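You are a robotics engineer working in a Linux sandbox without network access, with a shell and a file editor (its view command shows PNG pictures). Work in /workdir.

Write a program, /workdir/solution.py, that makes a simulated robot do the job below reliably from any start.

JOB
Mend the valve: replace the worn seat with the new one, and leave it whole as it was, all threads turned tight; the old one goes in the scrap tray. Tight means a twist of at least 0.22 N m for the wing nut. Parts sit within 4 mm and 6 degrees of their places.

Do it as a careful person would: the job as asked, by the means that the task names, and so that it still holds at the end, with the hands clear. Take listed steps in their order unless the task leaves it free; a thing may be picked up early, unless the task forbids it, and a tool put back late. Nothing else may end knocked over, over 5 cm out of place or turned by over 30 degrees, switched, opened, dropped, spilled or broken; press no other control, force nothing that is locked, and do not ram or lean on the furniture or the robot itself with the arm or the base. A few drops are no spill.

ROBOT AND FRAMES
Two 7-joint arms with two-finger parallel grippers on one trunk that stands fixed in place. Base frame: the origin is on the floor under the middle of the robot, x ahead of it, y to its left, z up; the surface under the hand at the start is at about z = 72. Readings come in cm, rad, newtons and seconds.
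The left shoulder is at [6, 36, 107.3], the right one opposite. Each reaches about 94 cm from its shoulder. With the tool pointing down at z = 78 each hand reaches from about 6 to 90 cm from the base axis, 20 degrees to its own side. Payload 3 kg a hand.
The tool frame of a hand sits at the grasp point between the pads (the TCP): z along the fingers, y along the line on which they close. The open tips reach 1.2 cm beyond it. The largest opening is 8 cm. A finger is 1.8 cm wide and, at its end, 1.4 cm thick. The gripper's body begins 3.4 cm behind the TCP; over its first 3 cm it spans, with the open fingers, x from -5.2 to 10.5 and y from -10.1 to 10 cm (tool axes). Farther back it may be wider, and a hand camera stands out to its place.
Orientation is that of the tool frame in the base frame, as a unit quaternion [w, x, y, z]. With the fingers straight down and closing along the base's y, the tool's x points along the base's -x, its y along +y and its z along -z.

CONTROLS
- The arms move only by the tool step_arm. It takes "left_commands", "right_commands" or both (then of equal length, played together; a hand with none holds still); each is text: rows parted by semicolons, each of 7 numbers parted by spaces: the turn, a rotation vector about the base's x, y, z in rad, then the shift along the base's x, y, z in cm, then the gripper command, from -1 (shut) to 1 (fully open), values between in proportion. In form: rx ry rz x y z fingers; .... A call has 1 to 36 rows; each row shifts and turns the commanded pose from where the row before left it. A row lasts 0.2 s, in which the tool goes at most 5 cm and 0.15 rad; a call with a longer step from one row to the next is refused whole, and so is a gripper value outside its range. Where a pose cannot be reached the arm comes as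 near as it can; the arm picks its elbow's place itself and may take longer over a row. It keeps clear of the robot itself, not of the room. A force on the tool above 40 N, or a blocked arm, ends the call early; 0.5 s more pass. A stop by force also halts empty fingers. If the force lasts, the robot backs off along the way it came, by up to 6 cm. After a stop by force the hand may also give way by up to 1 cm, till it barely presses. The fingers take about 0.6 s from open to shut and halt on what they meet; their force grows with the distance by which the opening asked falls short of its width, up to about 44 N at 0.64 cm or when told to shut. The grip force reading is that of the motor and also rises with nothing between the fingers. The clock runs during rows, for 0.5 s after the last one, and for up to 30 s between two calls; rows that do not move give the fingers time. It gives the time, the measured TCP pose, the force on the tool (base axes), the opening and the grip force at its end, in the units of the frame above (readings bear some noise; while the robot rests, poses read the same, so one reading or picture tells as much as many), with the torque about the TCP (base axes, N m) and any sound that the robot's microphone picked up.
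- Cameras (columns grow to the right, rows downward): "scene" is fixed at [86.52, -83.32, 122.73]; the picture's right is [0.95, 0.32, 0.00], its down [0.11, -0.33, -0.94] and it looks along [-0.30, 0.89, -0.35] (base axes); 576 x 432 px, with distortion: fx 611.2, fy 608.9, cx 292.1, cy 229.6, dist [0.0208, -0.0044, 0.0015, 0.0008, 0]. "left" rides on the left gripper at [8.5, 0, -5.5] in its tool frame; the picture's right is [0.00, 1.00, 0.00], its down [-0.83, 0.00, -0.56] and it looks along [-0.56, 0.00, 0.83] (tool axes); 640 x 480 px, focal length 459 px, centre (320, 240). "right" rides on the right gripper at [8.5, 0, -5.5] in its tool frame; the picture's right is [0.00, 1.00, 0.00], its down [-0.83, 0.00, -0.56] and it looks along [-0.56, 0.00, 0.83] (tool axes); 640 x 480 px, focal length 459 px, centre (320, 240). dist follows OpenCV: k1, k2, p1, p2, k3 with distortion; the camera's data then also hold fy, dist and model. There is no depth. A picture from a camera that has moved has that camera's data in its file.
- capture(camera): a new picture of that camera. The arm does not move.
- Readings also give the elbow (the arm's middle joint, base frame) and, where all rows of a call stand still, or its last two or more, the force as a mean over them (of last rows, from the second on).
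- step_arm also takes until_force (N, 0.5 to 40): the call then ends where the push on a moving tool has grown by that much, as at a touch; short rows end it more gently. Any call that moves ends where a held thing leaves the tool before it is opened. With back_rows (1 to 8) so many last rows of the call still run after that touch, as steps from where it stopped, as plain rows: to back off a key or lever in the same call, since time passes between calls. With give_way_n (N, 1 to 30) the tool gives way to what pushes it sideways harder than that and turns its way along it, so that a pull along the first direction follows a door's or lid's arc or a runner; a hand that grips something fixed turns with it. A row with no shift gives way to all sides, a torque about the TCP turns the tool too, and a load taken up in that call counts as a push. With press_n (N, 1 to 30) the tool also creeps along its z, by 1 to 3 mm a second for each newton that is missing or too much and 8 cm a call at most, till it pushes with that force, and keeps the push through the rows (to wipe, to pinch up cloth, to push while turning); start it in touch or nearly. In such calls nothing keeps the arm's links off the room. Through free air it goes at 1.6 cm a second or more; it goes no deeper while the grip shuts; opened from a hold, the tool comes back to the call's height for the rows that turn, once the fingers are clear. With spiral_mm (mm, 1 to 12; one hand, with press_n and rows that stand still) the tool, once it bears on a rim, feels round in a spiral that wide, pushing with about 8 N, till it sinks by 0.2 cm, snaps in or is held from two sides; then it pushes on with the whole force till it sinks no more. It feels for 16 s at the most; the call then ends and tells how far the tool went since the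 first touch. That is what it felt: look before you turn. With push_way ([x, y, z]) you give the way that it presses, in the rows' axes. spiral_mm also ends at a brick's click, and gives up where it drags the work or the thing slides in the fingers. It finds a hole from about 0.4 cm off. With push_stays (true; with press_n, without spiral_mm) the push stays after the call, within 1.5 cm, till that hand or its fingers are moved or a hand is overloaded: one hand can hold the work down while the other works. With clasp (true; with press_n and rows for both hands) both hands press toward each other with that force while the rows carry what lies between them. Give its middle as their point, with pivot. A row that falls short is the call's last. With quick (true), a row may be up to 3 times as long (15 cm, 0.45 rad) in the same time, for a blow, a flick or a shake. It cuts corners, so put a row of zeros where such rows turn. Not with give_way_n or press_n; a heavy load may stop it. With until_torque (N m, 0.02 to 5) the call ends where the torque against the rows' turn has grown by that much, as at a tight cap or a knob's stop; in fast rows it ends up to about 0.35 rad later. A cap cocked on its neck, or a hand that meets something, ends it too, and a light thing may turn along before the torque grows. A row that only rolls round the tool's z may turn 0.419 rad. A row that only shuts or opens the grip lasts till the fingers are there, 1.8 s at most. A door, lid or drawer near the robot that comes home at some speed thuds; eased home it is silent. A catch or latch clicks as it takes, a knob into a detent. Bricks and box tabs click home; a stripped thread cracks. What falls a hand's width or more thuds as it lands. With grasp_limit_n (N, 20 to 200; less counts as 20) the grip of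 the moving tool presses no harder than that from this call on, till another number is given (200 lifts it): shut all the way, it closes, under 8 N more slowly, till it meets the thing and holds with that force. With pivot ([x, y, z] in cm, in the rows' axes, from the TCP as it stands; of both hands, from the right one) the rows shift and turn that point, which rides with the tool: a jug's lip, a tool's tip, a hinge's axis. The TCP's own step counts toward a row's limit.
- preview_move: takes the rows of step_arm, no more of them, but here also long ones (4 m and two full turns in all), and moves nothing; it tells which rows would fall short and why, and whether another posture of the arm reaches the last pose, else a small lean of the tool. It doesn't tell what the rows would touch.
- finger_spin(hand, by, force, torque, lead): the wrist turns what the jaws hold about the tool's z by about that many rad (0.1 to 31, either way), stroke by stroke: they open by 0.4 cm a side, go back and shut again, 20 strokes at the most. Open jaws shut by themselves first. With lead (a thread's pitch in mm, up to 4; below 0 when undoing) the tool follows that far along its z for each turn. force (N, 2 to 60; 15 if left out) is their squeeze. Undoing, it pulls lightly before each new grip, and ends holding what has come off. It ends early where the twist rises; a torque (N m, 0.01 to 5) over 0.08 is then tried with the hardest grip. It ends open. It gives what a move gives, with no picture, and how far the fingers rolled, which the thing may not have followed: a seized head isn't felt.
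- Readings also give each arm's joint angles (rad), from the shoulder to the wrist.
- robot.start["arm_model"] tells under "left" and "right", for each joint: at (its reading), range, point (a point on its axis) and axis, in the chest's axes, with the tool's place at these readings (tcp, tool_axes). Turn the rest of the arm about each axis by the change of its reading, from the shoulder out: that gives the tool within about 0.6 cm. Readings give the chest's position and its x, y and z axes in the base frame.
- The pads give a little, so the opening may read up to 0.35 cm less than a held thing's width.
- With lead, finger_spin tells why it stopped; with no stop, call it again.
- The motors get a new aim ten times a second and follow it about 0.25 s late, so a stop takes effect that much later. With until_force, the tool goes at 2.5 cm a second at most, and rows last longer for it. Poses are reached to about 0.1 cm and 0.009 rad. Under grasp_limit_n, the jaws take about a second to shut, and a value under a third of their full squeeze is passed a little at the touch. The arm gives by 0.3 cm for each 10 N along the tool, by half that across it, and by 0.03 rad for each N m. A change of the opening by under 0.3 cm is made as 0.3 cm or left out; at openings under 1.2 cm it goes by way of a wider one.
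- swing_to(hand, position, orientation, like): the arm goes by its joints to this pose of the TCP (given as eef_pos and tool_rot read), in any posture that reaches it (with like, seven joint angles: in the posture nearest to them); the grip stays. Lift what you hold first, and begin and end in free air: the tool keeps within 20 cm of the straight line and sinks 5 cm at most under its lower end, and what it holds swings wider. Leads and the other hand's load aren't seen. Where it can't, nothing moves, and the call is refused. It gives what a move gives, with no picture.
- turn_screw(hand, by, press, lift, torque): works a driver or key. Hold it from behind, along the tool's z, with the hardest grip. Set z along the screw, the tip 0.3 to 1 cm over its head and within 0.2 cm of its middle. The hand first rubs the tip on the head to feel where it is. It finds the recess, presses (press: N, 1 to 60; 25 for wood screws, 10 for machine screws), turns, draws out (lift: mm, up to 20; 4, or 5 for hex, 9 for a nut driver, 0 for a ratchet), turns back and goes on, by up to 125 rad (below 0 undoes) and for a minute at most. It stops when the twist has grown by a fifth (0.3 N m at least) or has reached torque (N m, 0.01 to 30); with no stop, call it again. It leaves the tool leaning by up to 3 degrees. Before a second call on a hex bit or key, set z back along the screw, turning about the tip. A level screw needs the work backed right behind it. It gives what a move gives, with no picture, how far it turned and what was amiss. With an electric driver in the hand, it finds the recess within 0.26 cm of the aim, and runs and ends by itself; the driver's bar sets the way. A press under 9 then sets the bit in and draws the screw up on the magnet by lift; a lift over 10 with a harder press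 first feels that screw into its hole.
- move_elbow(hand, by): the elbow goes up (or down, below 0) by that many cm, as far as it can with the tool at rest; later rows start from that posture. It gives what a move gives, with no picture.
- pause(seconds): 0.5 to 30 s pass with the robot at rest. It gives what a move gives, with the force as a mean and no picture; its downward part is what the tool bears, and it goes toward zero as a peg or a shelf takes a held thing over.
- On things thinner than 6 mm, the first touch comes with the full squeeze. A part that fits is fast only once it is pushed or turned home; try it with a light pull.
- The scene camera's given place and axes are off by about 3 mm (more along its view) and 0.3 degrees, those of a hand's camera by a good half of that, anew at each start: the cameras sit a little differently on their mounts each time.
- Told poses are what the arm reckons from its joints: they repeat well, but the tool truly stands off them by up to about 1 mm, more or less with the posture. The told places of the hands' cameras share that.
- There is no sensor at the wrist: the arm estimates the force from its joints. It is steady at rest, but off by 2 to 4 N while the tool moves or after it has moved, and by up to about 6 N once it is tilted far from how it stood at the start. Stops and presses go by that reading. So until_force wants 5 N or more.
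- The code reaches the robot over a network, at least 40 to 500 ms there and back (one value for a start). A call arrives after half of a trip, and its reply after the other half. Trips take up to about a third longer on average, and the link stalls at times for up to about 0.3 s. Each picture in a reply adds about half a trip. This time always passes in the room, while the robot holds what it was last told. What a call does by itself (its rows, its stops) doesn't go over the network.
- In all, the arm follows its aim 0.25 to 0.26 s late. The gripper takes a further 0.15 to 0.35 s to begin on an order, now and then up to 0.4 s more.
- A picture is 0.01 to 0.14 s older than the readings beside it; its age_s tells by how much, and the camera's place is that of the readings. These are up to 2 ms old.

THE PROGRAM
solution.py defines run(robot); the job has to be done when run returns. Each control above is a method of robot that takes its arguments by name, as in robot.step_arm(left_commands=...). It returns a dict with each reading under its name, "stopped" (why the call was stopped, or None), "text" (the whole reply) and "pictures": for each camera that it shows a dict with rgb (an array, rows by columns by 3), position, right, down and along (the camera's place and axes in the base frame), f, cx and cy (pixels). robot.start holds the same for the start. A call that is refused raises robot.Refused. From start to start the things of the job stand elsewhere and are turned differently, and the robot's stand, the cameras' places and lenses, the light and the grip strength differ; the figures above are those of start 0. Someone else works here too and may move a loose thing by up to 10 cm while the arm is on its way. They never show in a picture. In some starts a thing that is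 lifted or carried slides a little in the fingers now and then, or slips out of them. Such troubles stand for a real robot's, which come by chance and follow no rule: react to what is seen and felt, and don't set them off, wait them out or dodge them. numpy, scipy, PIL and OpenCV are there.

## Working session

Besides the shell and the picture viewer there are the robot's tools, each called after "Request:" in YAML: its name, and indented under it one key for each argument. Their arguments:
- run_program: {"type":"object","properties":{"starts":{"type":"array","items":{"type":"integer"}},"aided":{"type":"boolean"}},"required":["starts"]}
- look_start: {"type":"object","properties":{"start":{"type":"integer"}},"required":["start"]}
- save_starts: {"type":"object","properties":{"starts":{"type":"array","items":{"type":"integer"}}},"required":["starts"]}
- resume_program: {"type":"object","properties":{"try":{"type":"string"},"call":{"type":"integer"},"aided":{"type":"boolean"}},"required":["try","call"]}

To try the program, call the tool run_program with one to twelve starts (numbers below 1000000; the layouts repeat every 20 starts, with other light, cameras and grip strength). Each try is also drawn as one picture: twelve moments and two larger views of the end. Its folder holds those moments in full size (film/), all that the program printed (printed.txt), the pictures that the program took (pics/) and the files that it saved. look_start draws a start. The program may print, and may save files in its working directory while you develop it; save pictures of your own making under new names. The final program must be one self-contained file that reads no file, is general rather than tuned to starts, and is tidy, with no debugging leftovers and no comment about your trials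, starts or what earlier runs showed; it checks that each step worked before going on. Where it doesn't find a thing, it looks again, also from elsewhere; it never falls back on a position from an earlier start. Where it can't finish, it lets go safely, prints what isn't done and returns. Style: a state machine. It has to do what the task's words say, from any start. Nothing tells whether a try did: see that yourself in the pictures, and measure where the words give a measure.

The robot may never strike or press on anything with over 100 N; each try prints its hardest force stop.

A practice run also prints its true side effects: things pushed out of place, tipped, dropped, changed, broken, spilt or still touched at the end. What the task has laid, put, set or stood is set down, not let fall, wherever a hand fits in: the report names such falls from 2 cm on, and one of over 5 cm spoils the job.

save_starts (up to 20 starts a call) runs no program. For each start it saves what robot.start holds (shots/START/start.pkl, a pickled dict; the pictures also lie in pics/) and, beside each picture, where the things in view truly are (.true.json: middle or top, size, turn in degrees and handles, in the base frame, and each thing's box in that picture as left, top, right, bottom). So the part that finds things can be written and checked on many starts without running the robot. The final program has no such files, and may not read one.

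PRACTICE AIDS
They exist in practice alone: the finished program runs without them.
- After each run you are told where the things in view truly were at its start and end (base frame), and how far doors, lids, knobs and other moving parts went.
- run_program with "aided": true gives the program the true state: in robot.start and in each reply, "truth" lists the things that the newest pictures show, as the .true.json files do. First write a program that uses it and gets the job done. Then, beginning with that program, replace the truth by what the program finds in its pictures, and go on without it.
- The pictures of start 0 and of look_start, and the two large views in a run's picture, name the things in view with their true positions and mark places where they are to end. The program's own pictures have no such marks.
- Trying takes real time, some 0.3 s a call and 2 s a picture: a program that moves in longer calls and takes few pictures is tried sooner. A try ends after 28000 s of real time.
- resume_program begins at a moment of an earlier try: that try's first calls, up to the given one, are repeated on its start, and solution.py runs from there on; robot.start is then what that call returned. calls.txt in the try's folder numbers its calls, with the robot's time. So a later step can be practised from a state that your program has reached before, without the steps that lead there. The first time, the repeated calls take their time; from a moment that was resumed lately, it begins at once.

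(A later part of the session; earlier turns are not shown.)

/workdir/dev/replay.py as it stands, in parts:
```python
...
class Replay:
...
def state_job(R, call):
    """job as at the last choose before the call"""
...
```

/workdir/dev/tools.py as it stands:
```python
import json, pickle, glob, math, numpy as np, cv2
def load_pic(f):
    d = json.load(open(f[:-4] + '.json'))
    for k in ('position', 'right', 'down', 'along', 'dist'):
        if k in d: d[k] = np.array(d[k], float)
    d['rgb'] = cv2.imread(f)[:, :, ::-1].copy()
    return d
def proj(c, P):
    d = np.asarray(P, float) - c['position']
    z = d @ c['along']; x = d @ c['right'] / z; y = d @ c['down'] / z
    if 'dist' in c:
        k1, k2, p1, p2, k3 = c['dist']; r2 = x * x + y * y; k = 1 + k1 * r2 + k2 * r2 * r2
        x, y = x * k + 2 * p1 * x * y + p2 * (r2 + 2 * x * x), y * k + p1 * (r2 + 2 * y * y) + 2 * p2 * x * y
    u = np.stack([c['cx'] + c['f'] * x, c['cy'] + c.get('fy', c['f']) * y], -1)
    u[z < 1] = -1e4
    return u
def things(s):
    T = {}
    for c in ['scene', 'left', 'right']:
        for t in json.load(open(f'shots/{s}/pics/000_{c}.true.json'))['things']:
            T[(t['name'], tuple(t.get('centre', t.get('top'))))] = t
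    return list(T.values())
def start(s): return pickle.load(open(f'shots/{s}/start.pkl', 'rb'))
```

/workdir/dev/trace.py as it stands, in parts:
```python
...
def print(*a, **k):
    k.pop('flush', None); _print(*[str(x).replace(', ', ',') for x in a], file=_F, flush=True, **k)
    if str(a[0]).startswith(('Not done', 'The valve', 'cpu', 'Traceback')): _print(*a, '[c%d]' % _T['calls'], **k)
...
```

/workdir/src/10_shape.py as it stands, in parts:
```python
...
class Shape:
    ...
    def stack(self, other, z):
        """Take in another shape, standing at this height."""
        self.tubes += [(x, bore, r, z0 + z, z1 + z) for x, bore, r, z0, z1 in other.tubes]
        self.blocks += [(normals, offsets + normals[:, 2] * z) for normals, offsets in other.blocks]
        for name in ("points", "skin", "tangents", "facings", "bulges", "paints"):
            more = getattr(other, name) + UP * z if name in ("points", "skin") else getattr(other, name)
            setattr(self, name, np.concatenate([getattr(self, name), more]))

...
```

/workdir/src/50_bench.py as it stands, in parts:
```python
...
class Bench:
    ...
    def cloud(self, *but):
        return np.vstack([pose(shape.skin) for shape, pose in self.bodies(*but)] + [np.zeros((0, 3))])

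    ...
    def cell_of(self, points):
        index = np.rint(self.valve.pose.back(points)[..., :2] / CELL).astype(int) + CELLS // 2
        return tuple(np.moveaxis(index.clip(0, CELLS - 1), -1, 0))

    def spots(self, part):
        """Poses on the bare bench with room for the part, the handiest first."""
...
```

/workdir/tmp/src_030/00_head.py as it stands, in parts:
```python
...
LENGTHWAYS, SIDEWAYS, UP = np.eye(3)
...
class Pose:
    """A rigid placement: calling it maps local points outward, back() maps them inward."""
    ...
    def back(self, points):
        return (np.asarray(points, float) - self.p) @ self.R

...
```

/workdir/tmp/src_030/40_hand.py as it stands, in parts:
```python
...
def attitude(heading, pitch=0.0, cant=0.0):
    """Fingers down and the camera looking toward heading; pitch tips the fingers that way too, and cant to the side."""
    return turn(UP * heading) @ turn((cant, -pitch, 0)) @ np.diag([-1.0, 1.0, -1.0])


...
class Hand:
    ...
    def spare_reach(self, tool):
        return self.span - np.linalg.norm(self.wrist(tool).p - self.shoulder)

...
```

```bash
cd /workdir && sed -n '189,226p' runs/035_start42/trace.txt | cut -c1-230; sed -n '237,262p' runs/035_start42/trace.txt | cut -c1-230;  export OMP_NUM_THREADS=1 && cat > tmp/d37.py <<'EOF'
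exec(open('dev/replay.py').read())
R=Replay('035_start37'); j=state_job(R,189); b=j.bench
j.part=p=b.stack[0]; j.goal='bench'; R.n=189
st=j.locate
for i in range(3): st=st()
h=j.hand
im=np.dstack([b.bare*120]*3).astype(np.uint8); im[b.cell_of(b.cloud(p))]=(0,200,255)
sp=b.spots(p)
for k,s in enumerate(sp):
    ok=h.spare_reach(Pose(s.p+UP*p.grip,attitude(0.0)))>=12
    im[b.cell_of(s.p)]=(0,255-min(k,200),0) if ok else (0,0,255-min(k,200))
    if k%10==0 and k<120: print(k, b.valve.pose.back(s.p).round(1), ok, round(h.spare_reach(Pose(s.p+UP*p.grip,attitude(0.0))),1))
cv2.imwrite('tmp/m.png',cv2.resize(im,None,fx=4,fy=4,interpolation=0))
EOF
python3 tmp/d37.py
```

```text
Found: cover askew FLIPPED [73.86,1.02,72.07] yaw130 tilt0.0 uvz[-6.4,11.0,0.0] cpu207 [73.9,1.0,74.7] [([74.0,1.1,74.6],-50.0,180)]
== c146 t418 choose cover bench
== c146 t418 locate cover bench
      c147 t422 r n12  p[73.85,1.21,84.26] err[-0.01,0.19,0.06] roll0.82 w6.89 F[-1,-1,0] M-0.03 pitch-0.50 joints[0.3,1.1,0.4,1.1,-1.0,1.2,-1.2] j7roll-0.45
    sight c148 cover 0.92 [73.81,1.13,72.06] yaw130 tilt0.8 d[-0.05,0.11,-0.01] [([74.0,1.1,74.6],-50.0,180)]
      c149 t424 r n1  p[73.85,1.21,84.24] err[0.04,0.08,0.05] roll0.82 w6.89 F[-1,-1,0] M-0.03 pitch-0.50 joints[0.3,1.1,0.4,1.1,-1.0,1.2,-1.2] j7roll-0.44
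== c149 t424 grasp cover bench
      c150 t427 r n15 f8 p[73.87,1.17,77.14] err[0.06,0.04,-0.05] roll0.76 w6.89 F[0,0,0] M-0.10 pitch-0.50 joints[0.3,1.2,0.4,1.0,-1.1,1.1,-1.2] j7roll-0.40
      c151 t429 r n2  p[73.83,1.13,77.15] err[0.02,0.0,-0.04] roll0.76 w5.59 F[1,0,0] M-0.09 pitch-0.51 joints[0.3,1.2,0.4,1.0,-1.1,1.1,-1.2] j7roll-0.40
== c151 t429 lift cover bench
      c152 t431 r n6 f30 p[73.88,1.08,79.65] err[0.07,-0.05,-0.04] roll0.78 w5.59 F[0,-1,-2] M-0.12 pitch-0.50 joints[0.3,1.1,0.4,1.1,-1.0,1.1,-1.2] j7roll-0.41
== c152 t431 turn_over cover bench
      c154 t441 r n38  p[48.05,-4.5,104.02] err[0.04,0.02,-0.05] roll-0.43 w5.59 F[0,0,-1] M0.56 pitch0.28 joints[-1.1,0.4,1.4,2.5,1.6,1.1,-1.3] j7roll-0.52
      c155 t445 l n14  p[47.95,4.58,104.1] err[-0.06,0.1,0.03] roll1.99 w7.99 F[0,0,-2] M0.39 pitch-1.28 joints[0.4,0.1,-0.2,2.5,1.8,1.4,0.3] j7roll1.08
    hold c156 cover 0.84 [-2.26,-0.12,4.55] d[0.21,-0.12,0.1] rot[0.6,0.8,0.3] [([49.0,-2.1,104.3],151.0,83)]
      c157 t446 l n1  p[49.47,2.13,104.37] err[0.03,0.05,0.06] roll2.00 w7.99 F[-2,-1,-1] M0.59 pitch-1.28 joints[0.5,0.1,-0.1,2.4,1.8,1.4,0.3] j7roll1.10
      c158 t449 l n8 f12 p[49.42,-1.11,104.22] err[-0.02,0.31,-0.1] roll2.00 w7.99 F[-1,8,-2] M-0.13 pitch-1.28 joints[0.5,0.1,-0.1,2.4,1.9,1.3,0.3] j7roll1.10
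      c159 t451 l n2  p[49.13,-1.46,104.23] err[-0.31,-0.04,-0.09] roll2.01 w4.19 F[-7,3,-1] M-0.16 pitch-1.29 joints[0.5,0.1,-0.1,2.4,1.9,1.3,0.3] j7roll1.11
      c160 t454 l n2  p[49.09,-1.43,104.2] err[-0.35,-0.01,-0.12] roll2.02 w7.94 F[3,2,0] M0.17 pitch-1.29 joints[0.5,0.1,-0.1,2.4,1.9,1.3,0.3] j7roll1.12
      c161 t455 l n3  p[49.42,7.57,104.32] err[-0.03,-0.01,0.02] roll2.00 w7.99 F[0,0,-1] M0.25 pitch-1.29 joints[0.4,0.1,-0.2,2.5,1.7,1.5,0.3] j7roll1.10
      c162 t459 l n14  p[40.04,36.04,110.01] err[0.03,0.04,-0.06] roll0.78 w7.99 F[-2,-2,-1] M-0.19
Trouble: the other hand did not get the cover.
== c162 t459 back_off cover bench
      c163 t461 r n7 f20 p[48.07,-4.45,107.0] err[0.04,0.06,-0.04] roll-0.50 w5.59 F[0,0,-1] M0.37 pitch0.28 joints[-1.3,0.4,1.6,2.5,1.6,1.1,-1.2] j7roll-0.45
== c163 t461 carry cover bench
      c164 t466 r n18  p[41.75,-9.32,84.2] err[-0.03,0.01,0.05] roll-1.99 w5.59 F[0,1,-1] M0.00 pitch-0.50 joints[-1.6,-0.4,2.2,2.4,1.1,1.0,0.5] j7roll1.26
    hold c165 cover 0.83 [-1.44,-0.15,4.9] d[0.82,-0.04,0.35] rot[0.4,11.6,0.7] [([41.3,-8.9,81.7],135.0,167)]
    clutter 0
      c166 t468 r n2  p[41.64,-9.33,84.28] err[-0.03,-0.09,0.1] roll-2.05 w5.59 F[0,0,-1] M-0.03
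== c166 t468 set_down cover bench
      c167 t474 r n30 f6 p[41.66,-9.26,77.24] err[-0.01,-0.01,-0.0] roll-2.02 w5.59 F[1,-1,-2] M-0.06 STOP
== c167 t474 release cover bench
      c168 t475 r n2  p[41.67,-9.26,77.25] err[0.0,-0.01,0.01] roll-2.02 w6.89 F[1,-1,0] M-0.05
      c169 t477 r n5 f15 p[41.7,-9.33,79.22] err[0.03,-0.08,-0.02] roll-2.03 w6.89 F[1,0,-1] M-0.09
      c170 t478 r n2  p[41.62,-9.32,84.15] err[-0.05,-0.07,-0.09] roll-2.06 w6.89 F[0,0,1] M0.02
    sight c171 cover 0.91 [41.54,-9.1,72.06] yaw-45 tilt0.0 d[-0.01,0.13,-0.01] [([41.6,-9.1,74.6],135.0,180)]
Trouble: the cover does not show where it was put.
== c171 t478 back_off cover bench
Found: cover askew FLIPPED [41.51,-9.14,72.07] yaw135 tilt0.0 uvz[-22.1,-19.0,-0.0] cpu10 [41.5,-9.1,74.7] [([41.6,-9.1,74.6],135.0,180)]
== c178 t490 choose cover bench
== c178 t490 locate cover bench
      c179 t502 r n10  p[41.56,-9.06,83.89] err[0.05,0.08,0.02] roll0.92 w6.89 F[0,-1,0] M-0.05
    sight c180 cover 0.87 [41.49,-9.09,72.05] yaw135 tilt0.3 d[-0.02,0.05,-0.02] [([41.6,-9.1,74.6],135.0,180)]
      c181 t504 r n1  p[41.53,-9.06,83.89] err[0.04,0.03,0.04] roll0.92 w6.89 F[0,-1,0] M-0.08
== c181 t504 grasp cover bench
      c182 t508 r n15 f8 p[41.47,-9.03,76.84] err[-0.02,0.06,-0.01] roll0.92 w6.89 F[1,0,2] M-0.02
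      c183 t510 r n2  p[41.48,-9.06,76.84] err[-0.01,0.03,-0.01] roll0.92 w5.59 F[0,0,2] M-0.01
== c183 t510 lift cover bench
      c184 t512 r n6 f30 p[41.52,-9.07,79.3] err[0.03,0.02,-0.05] roll0.92 w5.59 F[0,0,-2] M-0.14
== c184 t512 turn_over cover bench
      c186 t521 r n38  p[47.89,-4.43,104.07] err[-0.12,0.09,0.0] roll-0.42 w5.59 F[1,0,-1] M0.48 pitch0.29 joints[-1.7,-0.1,2.0,2.5,1.9,1.5,-1.3] j7roll-0.47
      c187 t525 l n14  p[48.03,4.54,104.08] err[0.02,0.06,0.01] roll2.00 w7.99 F[1,2,-2] M-0.02 pitch-1.29 joints[0.4,0.1,-0.1,2.5,1.8,1.4,0.3] j7roll1.09
    hold c188 cover 0.86 [0.19,-0.08,4.73] d[0.16,-0.08,-0.06] rot[0.2,0.2,0.2] [([47.7,-2.2,104.0],0.0,90)]
      c189 t526 l n1  p[47.77,2.13,103.84] err[0.03,0.03,-0.1] roll1.99 w7.99 F[2,1,0] M0.15 pitch-1.29 joints[0.5,0.1,-0.1,2.5,1.9,1.4,0.3] j7roll1.08
      c190 t529 l n8 f12 p[47.71,-1.41,103.98] err[-0.03,-0.01,0.05] roll1.99 w7.99 F[0,2,-1] M0.16 pitch-1.29 joints[0.5,0.1,-0.1,2.4,1.9,1.3,0.3] j7roll1.08
      c191 t530 l n2  p[47.72,-1.39,103.99] err[-0.02,0.01,0.06] roll1.99 w3.48 F[0,2,0] M0.21 pitch-1.29 joints[0.5,0.1,-0.1,2.4,1.9,1.3,0.3] j7roll1.08
      c192 t532 r n2  p[47.88,-4.45,104.05] err[-0.07,0.03,-0.02] roll-0.42 w7.99 F[0,-1,1] M0.36 pitch0.29 joints[-1.7,-0.1,2.0,2.5,1.9,1.5,-1.3] j7roll-0.47
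      c193 t534 r n3  p[47.85,-13.48,104.09] err[-0.09,-0.0,-0.0] roll-0.43 w7.99 F[1,0,2] M0.54 pitch0.29 joints[-1.8,-0.0,1.8,2.5,1.6,1.6,-1.3] j7roll-0.48
      c194 t537 r n12  p[39.97,-36.02,110.22] err[-0.04,-0.02,0.15] roll-0.79 w7.99 F[0,-1,3] M-0.07
== c194 t537 carry cover bench
      c195 t545 l n35  p[63.85,10.78,82.54] err[-0.05,-0.2,-0.04] roll-1.67 w3.48 F[-4,-2,0] M0.03
    hold c196 cover 0.81 [0.17,-0.16,3.21] d[0.21,-0.17,-0.3] rot[0.0,0.0,-0.3] [([63.8,10.8,81.8],105.0,0)]
    clutter 0
      c197 t547 l n1  p[63.7,10.71,82.3] err[-0.03,-0.05,0.02] roll-1.68 w3.48 F[-2,0,1] M-0.03
0 [23. 11. -0.] False -7.3
10 [24.5 12.5 -0. ] False -9.3
20 [24.5  6.5  0. ] False -4.4
30 [21.5 20.   0. ] False -14.3
40 [26.  5.  0.] False -4.0
50 [20.  15.5 -0. ] False -9.6
60 [-11.5   6.5   0. ] False 9.2
70 [24.5  3.5  0. ] False -1.9
80 [17.   6.5  0. ] False -0.4
90 [  3.5 -20.5  -0. ] True 29.2
100 [27.5 -2.5 -0. ] False 1.0
110 [27.5  8.  -0. ] False -7.3
```

View /workdir/tmp/m.png

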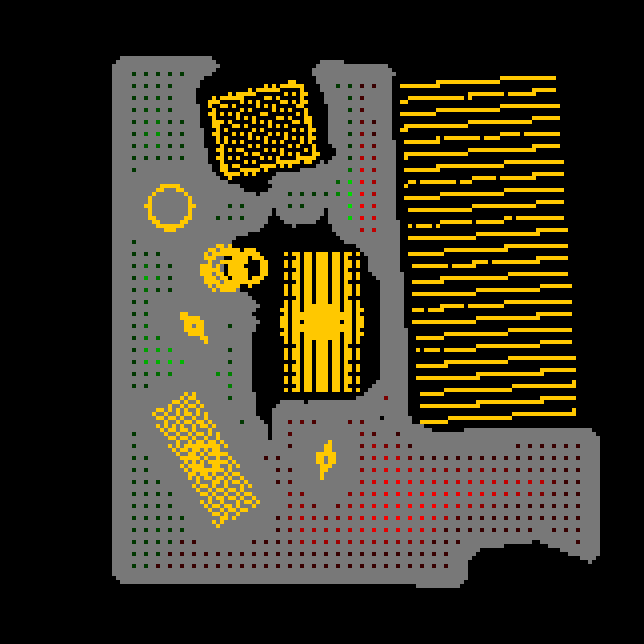

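```bash
cd /workdir; wc -l src/*.py; cat build.sh; cat src/00_head.py src/50_bench.py
```

```text
    97 src/00_head.py
   152 src/10_shape.py
   211 src/20_parts.py
   341 src/30_vision.py
   204 src/40_hand.py
   283 src/50_bench.py
   829 src/60_job.py
  2117 total
#!/bin/bash
# build.sh [final] | [extra python line ...]
cd /workdir
if [ "$1" = final ]; then cat src/*.py > solution.py; else cat src/*.py dev/trace.py > solution.py; for l in "$@"; do echo "$l" >> solution.py; done; fi
python3 -c "import ast;ast.parse(open('solution.py').read())" && wc -l solution.py
"""Mend the valve: take it apart, scrap the worn seat, fit the new one, and build it up again.

Every part is known by its shape. Its pose, on the bench, on the valve or in the fingers, comes
from fitting the outline of that shape to the edges in the hand camera's pictures.
Lengths are in cm, angles in rad, forces in N.
"""
import collections
import contextlib
import itertools
import math

import cv2
import numpy as np
from scipy import ndimage
from scipy.spatial.transform import Rotation

PI = math.pi
LENGTHWAYS, SIDEWAYS, UP = np.eye(3)


# ---------------------------------------------------------------------------------- geometry

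def vec(*values):
    return np.array(values, float)


def turn(rotvec):
    return Rotation.from_rotvec(rotvec).as_matrix()


def rotvec(matrix):
    return Rotation.from_matrix(matrix).as_rotvec()


def unit(v):
    return v / np.maximum(np.linalg.norm(v, axis=-1, keepdims=True), 1e-9)


def wrap(angle, period=2 * PI):
    return (angle + period / 2) % period - period / 2


def bearing(v):
    return math.atan2(v[1], v[0])


def level(angle):
    return vec(math.cos(angle), math.sin(angle), 0.0)


def ring(count):
    """So many level unit vectors, evenly spread."""
    return np.array([level(2 * PI * k / count) for k in range(count)])


def apart(a, b):
    """Distance between two points as seen from above."""
    return math.hypot(a[0] - b[0], a[1] - b[1])


class Pose:
    """A rigid placement: calling it maps local points outward, back() maps them inward."""

    def __init__(self, p=(0, 0, 0), R=None):
        self.p = np.array(p, float)
        self.R = np.eye(3) if R is None else R

    @staticmethod
    def upright(p, yaw=0.0):
        return Pose(p, turn(UP * yaw))

    def __call__(self, points):
        return np.asarray(points, float) @ self.R.T + self.p

    def back(self, points):
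        return (np.asarray(points, float) - self.p) @ self.R

    def __mul__(self, other):
        return Pose(self(other.p), self.R @ other.R)

    def inverse(self):
        return Pose(-self.p @ self.R, self.R.T)

    def shifted(self, by):
        return Pose(self.p + by, self.R)

    def turned(self, by, about):
        R = turn(by)
        return Pose(about + R @ (self.p - about), R @ self.R)

    @property
    def yaw(self):
        return bearing(self.R[:, 0])

    @property
    def tilt(self):
        return math.acos(np.clip(self.R[2, 2], -1, 1))


# --------------------------------------------------------------------------------------- bench

BENCH_GUESS = 72.0
CELL, CELLS = 0.5, 161
PITCHES, STEEP_PITCHES = (0.0, 0.2, -0.2, 0.35, -0.35, -0.5, -0.6), (0.45, -0.75)
CANTS = (0.14, -0.14, 0.26, -0.26)
HEADINGS = np.arange(36) * PI / 18


class Bench:
    """What is known of the valve and of all that stands around it, and where a hand has room."""

    def __init__(self):
        self.valve = Thing("valve", body_shape())
        self.tray = Thing("scrap tray", tray_shape())
        self.leaflet = Thing("leaflet", leaflet_shape())
        self.worn = Part("worn seat", [seat_shape(GREY)], (0, 0, 4.5), Way(1.42, 4.1))
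        self.new = Part("new seat", [seat_shape(BLUE), flipped_seat_shape()], (0, 0, 4.5), Way(1.42, 4.1))
        self.new.place = "bench"
        self.cover = Part("cover", [cover_shape(), flipped_cover_shape()], (0, 0, 10.3),
                          Way(3.5, 3.5, LENGTHWAYS), Way(3.5, 3.5), flipped_way=Way(4.8, 5.5, SIDEWAYS))
        self.nuts = [Nut("first wing nut", -1), Nut("second wing nut", 1)]
        self.stack = [Part("poppet", [poppet_shape()], (0, 0, 5.3), Way(4.6, 1.15), Way(2.9, 1.15), Way(1.1, 3.35),
                           Way(3.2, 6.35, UP), Way(4.2, 1.15, None, 0.8)),
                      Part("barrel", [barrel_shape()], (0, 0, 4.5), Way(4.6, 5.5), Way(2.5, 4.95, UP)),
                      Part("stem guide", [guide_shape(), guide_shape(flipped=True)], (0, 0, 9.0), Way(1.87, 5.5)),
                      self.cover] + self.nuts
        self.parts = [self.worn, self.new] + self.stack
        self.whole = body_shape()
        for part in self.stack[1:4]:
            self.whole.stack(part.shape, part.home.p[2])
        self.bare, self.shunned = np.zeros((2, CELLS, CELLS), bool)
        self.ignored = []

    @property
    def level(self):
        return self.valve.pose.p[2] if self.valve.pose else BENCH_GUESS

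    @property
    def cells(self):
        """A square grid of points on the bench, round the valve."""
        steps = (np.arange(CELLS) - CELLS // 2) * CELL
        return self.valve.pose(np.dstack([*np.meshgrid(steps, steps, indexing="ij"), np.zeros((CELLS, CELLS))]))

    def things(self, *but):
        return [thing for thing in [self.valve, self.tray, self.leaflet] + self.parts
                if thing.pose and thing not in [*but, *self.ignored]]

    def bodies(self, *but):
        return [(thing.shape, thing.pose) for thing in self.things(*but)]

    def cloud(self, *but):
        return np.vstack([pose(shape.skin) for shape, pose in self.bodies(*but)] + [np.zeros((0, 3))])

    def top(self, point, within, *but):
        """The highest level that anything reaches within so much of the point."""
        cloud = self.cloud(*but)
        return cloud[np.hypot(*(cloud - point)[:, :2].T) < within, 2].max(initial=self.level)

    def home(self, part):
        return self.valve.pose * part.home

    def is_home(self, part):
        off = part.pose.p - self.home(part).p
        return math.hypot(*off[:2]) < 0.33 and abs(off[2]) < 0.25 and part.pose.tilt < 0.08

    def on_stud(self, part):
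        off = part.pose.p - self.home(part).p
        return isinstance(part, Nut) and math.hypot(*off[:2]) < 0.33 and -0.3 < off[2] < THREAD + 0.3 and part.pose.tilt < 0.2

    def place_of(self, part):
        """Where a part counts as being that has been found again."""
        height = part.shape.lowest(part.pose) - self.level
        if self.is_home(part) and not isinstance(part, Nut):
            return "valve"
        if part is self.worn and self.in_tray(part.shape.middle(part.pose)) and height < 1.0:
            return "tray"
        return "bench" if abs(height) < 0.35 and part.pose.tilt < 0.1 else "askew"

    def crowds_valve(self, part):
        """Whether the part stands on the bench so close to the valve that building it up would wall the part in."""
        u, v, _ = np.abs(self.valve.pose.back(part.pose.p))
        return part.place == "bench" and math.hypot(max(u - 8, 0), max(v - 3, 0)) < 7

    def place_valve(self, pose):
        """Take the valve, still whole, to stand there, and all else to stand on the same level."""
        for thing in self.things(self.valve):
            thing.pose = thing.pose.shifted(UP * (pose.p[2] - self.level))
        self.valve.pose = pose
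        for part in self.parts:
            if part.place == "valve":
                part.pose = Pose(self.home(part).p, part.pose.R if part.pose and part in self.nuts else pose.R)

    def in_tray(self, point):
        return bool(self.tray.pose and np.all(np.abs(self.tray.pose.back(point)[:2]) < (4.7, 5.7)))

    def cells_in(self, shot):
        """Which cells the picture shows, which of all look grey in it, and their pixels."""
        seen = shot.sees(self.cells.reshape(-1, 3), self.bodies()).reshape(CELLS, CELLS)
        px = shot.project(self.cells)
        return ndimage.binary_erosion(seen, iterations=2), sample(shot.paints, px)[..., GREY] > 0.5, px

    def map_bare(self, shots):
        """Mark the cells that show as plain bench, with no edge between them and the valve."""
        plain, marked = np.zeros((2, CELLS, CELLS), bool)
        for shot in shots:
            seen, grey, px = self.cells_in(shot)
            shade = cv2.medianBlur(np.log(sample(cv2.GaussianBlur(shot.image, (0, 0), 2), px) + 12), 3)
            slope = np.sqrt(sum(cv2.Sobel(shade, cv2.CV_32F, *d) ** 2 for d in ((1, 0), (0, 1))).mean(2)) / 8
            even = grey & (slope < 0.03)
            plain |= seen & even
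            marked |= seen & ~even
        labels, _ = ndimage.label(ndimage.binary_erosion(plain & ~marked, iterations=2))
        beside = labels[np.linalg.norm(self.cells - self.valve.pose.p, axis=2) < 13]
        self.bare = ndimage.binary_dilation(np.isin(labels, beside[beside > 0]), iterations=2)

    def clutter(self, shot, part, pose):
        """The cells under and round the part at this pose where the picture shows colour or sharp edges."""
        seen, grey, px = self.cells_in(shot)
        sharp = sample(cv2.dilate(shot.tensor[..., 2], np.ones((9, 9))), px) > max(0.045, 2 * shot.faint) ** 2
        return self.under(part, pose) & self.bare & ~self.shunned & seen & (sharp | ~grey)

    def under(self, part, pose):
        cells = np.zeros_like(self.bare)
        cells[self.cell_of(pose(part.shape.skin))] = True
        return ndimage.binary_dilation(cells, iterations=4)

    def cell_of(self, points):
        index = np.rint(self.valve.pose.back(points)[..., :2] / CELL).astype(int) + CELLS // 2
        return tuple(np.moveaxis(index.clip(0, CELLS - 1), -1, 0))

    def spots(self, part):
        """Poses on the bare bench with room for the part, the handiest first."""
        clear = np.ones_like(self.bare)
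        clear[self.cell_of(self.cloud(part))] = False
        edge = ndimage.distance_transform_edt(self.bare) * CELL
        room = np.minimum(edge + 1.5, ndimage.distance_transform_edt(clear) * CELL)
        places = self.cells[::3, ::3][room[::3, ::3] > 3]
        cost = 0.1 * np.linalg.norm(places - self.valve.pose.p, axis=1) + 0.3 * np.maximum(8 - edge[self.cell_of(places)], 0)
        cost += 0.06 * np.linalg.norm(places - part.pose.p, axis=1)
        if part.shape.height > 4:
            for thing in (self.new, self.tray):
                if thing.pose and thing is not part:
                    cost += 0.4 * np.maximum(14 - np.linalg.norm(places - thing.pose.p, axis=1), 0)
        found = []
        for yaw in self.valve.pose.yaw + np.arange(6) * PI / 6 if part is self.cover else [part.pose.yaw]:
            covered = self.cell_of(places[:, None] + Pose.upright((0, 0, 0), yaw)(part.shape.skin[::7]))
            least = room[covered].min(1)
            costs = cost + 0.6 * np.maximum((10 if part.fallen else 5.5) - least, 0) + 20 * self.shunned[covered].any(1)
            found += [(c, p, yaw) for c, r, p in zip(costs, least, places) if r > 2.0]
        return [Pose.upright(p, yaw) for _, p, yaw in sorted(found, key=lambda spot: spot[0])]

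    def strain(self, hand, tool, opening, cloud):
        """How awkward it is for the hand to come down to this pose; infinite if it cannot."""
        room = 2.5
        for rise in (0, 2, 5, 9):
            raised = tool.shifted(UP * rise)
            if room < 0.3 or not hand.reaches(raised):
                return math.inf
            room = min(room, hand.clearance(raised, opening, cloud, self.level))
        return (1.5 * (2.5 - room) + 0.4 * abs(hand.roll(tool) - hand.roll(hand.aim))
                + 0.5 * max(2.5 - hand.spare_reach(tool), 0) + max(abs(hand.roll(tool)) + PI - tool.tilt - 2.0, 0)
                + 5 * max(abs(hand.straightness(tool) - 0.5) - 0.2, 0))

    def grasps(self, hand, part, pitch, cant=0.0):
        """Tool poses that take the part at this slant, each with its strain, the easiest first."""
        if abs(cant) * part.width > 0.6:
            return []
        point, own = part.pose((0, 0, part.grip)), part.pose(part.shape.skin)
        cloud = np.vstack([self.cloud(part), own[(np.linalg.norm(own - point, axis=1) > 6) & part.fallen]])
        dip = TIP + (0.05 if part.fallen else 0.23) + abs(cant) * (part.opening / 2 + 0.7)
        point[2] = max(point[2], part.shape.lowest(part.pose) + dip)
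        point[2] += max(TIP * math.cos(pitch) + abs(math.sin(pitch)) - TIP, 0)
        line = part.pose.R @ (UP if part.jaw is None else part.jaw)
        any_heading = part.jaw is None or part.makeshift
        options = []
        for heading in bearing(line) + (HEADINGS if any_heading else vec(PI / 2, -PI / 2)):
            tool = Pose(point, attitude(heading, pitch, cant))
            skew = (math.asin if part.jaw is None else math.acos)(min(abs(tool.R[:, 1] @ line), 1))
            if skew < part.play:
                lean = self.stance(part, tool.inverse() * part.pose, Pose(UP * self.level)).tilt
                risk = 10 * skew + 3 * lean + 25 * max(lean - part.shape.steady, 0)
                risk += sum(4 * (tool.R[:, 1] @ failed.R[:, 1]) ** 6 for failed in part.failed_grasps)
                options.append((self.strain(hand, tool, part.opening, cloud) + risk, tool))
        return feasible(options)

    def ease(self, hand, part, pose, pitches):
        """The least strain with which the hand could take the part, if that were at this pose."""
        kept = dict(vars(part))
        part.pose, strains = pose, [100 + apart(pose.p, hand.shoulder)]
        for way, pitch in itertools.product(part.ways, pitches):
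            part.take_by(way)
            strains += [strain + 3 * abs(pitch) for strain, _ in self.grasps(hand, part, pitch)[:1]]
        vars(part).update(kept)
        return min(strains)

    def stance(self, part, hold, spot):
        """How to let go of a part on the spot: as nearly upright as keeps the hand off the bench, or else lying."""
        fingers = (spot * hold.inverse()).R[:, 2]
        tips = [(x, y * (part.opening / 2 + 1.4), TIP) for x in (-0.9, 0.9) for y in (-1, 1)]
        rests = [*np.arange(0, part.shape.steady, 0.05), *sorted(tilt for tilt, _ in part.shape.tumbles if tilt < PI)]
        options = []
        for lean in rests + [math.acos(np.clip(-fingers[2], -1, 1))]:
            pose = part.shape.resting(turn(unit(np.cross(UP, fingers)) * lean) @ spot.R, spot.p)
            tool = pose * hold.inverse()
            lack = spot.p[2] - min(underside(tool) - 0.6, tool(tips)[:, 2].min() + 0.3)
            options.append((max(lack, 0) + max(tool.R[2, 2] + 0.4, 0) + 0.3 * (lean not in rests), pose))
            if not options[-1][0]:
                break
        return feasible(options)[0][1]

    def hooks(self, hand, part):
        """Tool poses that put the edge of one wide open finger into the part's bore, the easiest first."""
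        cloud, options = self.cloud(part), []
        for pitch, way, side, heading in itertools.product((0.25, 0.35, 0.5), (-1, 1), (-1, 1), HEADINGS):
            R = attitude(heading, way * pitch)
            edge = part.pose.p + UP * (part.shape.height - 0.4) - 0.45 * way * level(heading)
            tool = Pose(edge - R @ vec(0.9 * way, 4.7 * side, TIP), R)
            options.append((self.strain(hand, tool, 8.0, cloud), tool))
        return feasible(options)

    def drags(self, hand, part, tool):
        """Shifts that bring the hooked part along a free way to where it can be grasped, the best first."""
        cloud, start, options = self.cloud(part), part.pose, []
        low = cloud[cloud[:, 2] < self.level + part.shape.height + 0.5]
        for out in ring(16):
            for length in np.arange(1.5, 10, 1.5) if out @ unit(tool.R[:, 2] * (1, 1, 0)) < 0.3 else ():
                shift = out * length
                if (np.hypot(*(low - start.p - shift)[:, :2].T).min() < part.shape.radius + 0.4
                        or self.strain(hand, tool.shifted(shift), 8.0, cloud) == math.inf):
                    break
                options.append((self.ease(hand, part, start.shifted(shift), PITCHES) + 0.1 * length, shift))
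        return feasible(options)

    def placings(self, hand, part, hold, target, period):
        """Poses of the part that match the target up to turns by period, each with its strain, the easiest first.

        The valve's own parts rather stay turned as they were.
        """
        cloud, own = self.cloud(part), part in self.stack[:4]
        spins = np.arange(0, 2 * PI - 0.01, period) if period else HEADINGS
        poses = [target.turned(UP * spin, target.p) for spin in spins]
        return feasible((self.strain(hand, pose * hold.inverse(), part.opening, cloud) + 2.0 * bool(own and spin), pose)
                        for pose, spin in zip(poses, spins))

    def room_along(self, hand, path, opening):
        """The least room that the hand and its load have along the path."""
        cloud = self.cloud(hand.part)
        room = math.inf
        for tool in path:
            room = min(room, hand.clearance(tool, opening, cloud, self.level) - 0.6)
            if hand.part:
                skin, pose = hand.part.shape.skin, tool * hand.hold
                room = min(room, gap_to_blocks(pose.back(cloud), np.array([(skin.min(0), skin.max(0))])),
                           pose(skin)[:, 2].min() - self.level - 2.0)
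            if room < 1.2:
                break
        return room

    def travel(self, hand, goal, opening=None):
        """Bring the hand to the goal: straight if the way is free, else over the top of things and down behind them."""
        start, widest = hand.aim, max(hand.opening, opening or 0, hand.width)

        def path(*stops):
            return hand.within_reach([tool for a, b in zip(stops, stops[1:]) for tool in hand.route(a, b)])

        def free(a, b):
            return self.room_along(hand, hand.within_reach([a]) + path(a, b), widest) >= 1.2

        if free(start, goal):
            return hand.follow(path(start, goal), opening)
        for z in max(start.p[2], goal.p[2]) + np.arange(0, 36, 1.5):
            up, over = (pose.shifted(UP * (z - pose.p[2])) for pose in (start, goal))
            if free(up, over):
                break
        brink = next((tool for tool in hand.route(up, over) if free(tool, goal)), over)
        hand.follow(path(start, up, brink, goal), opening)


def feasible(options):
    return sorted((option for option in options if option[0] < math.inf), key=lambda option: option[0])
```

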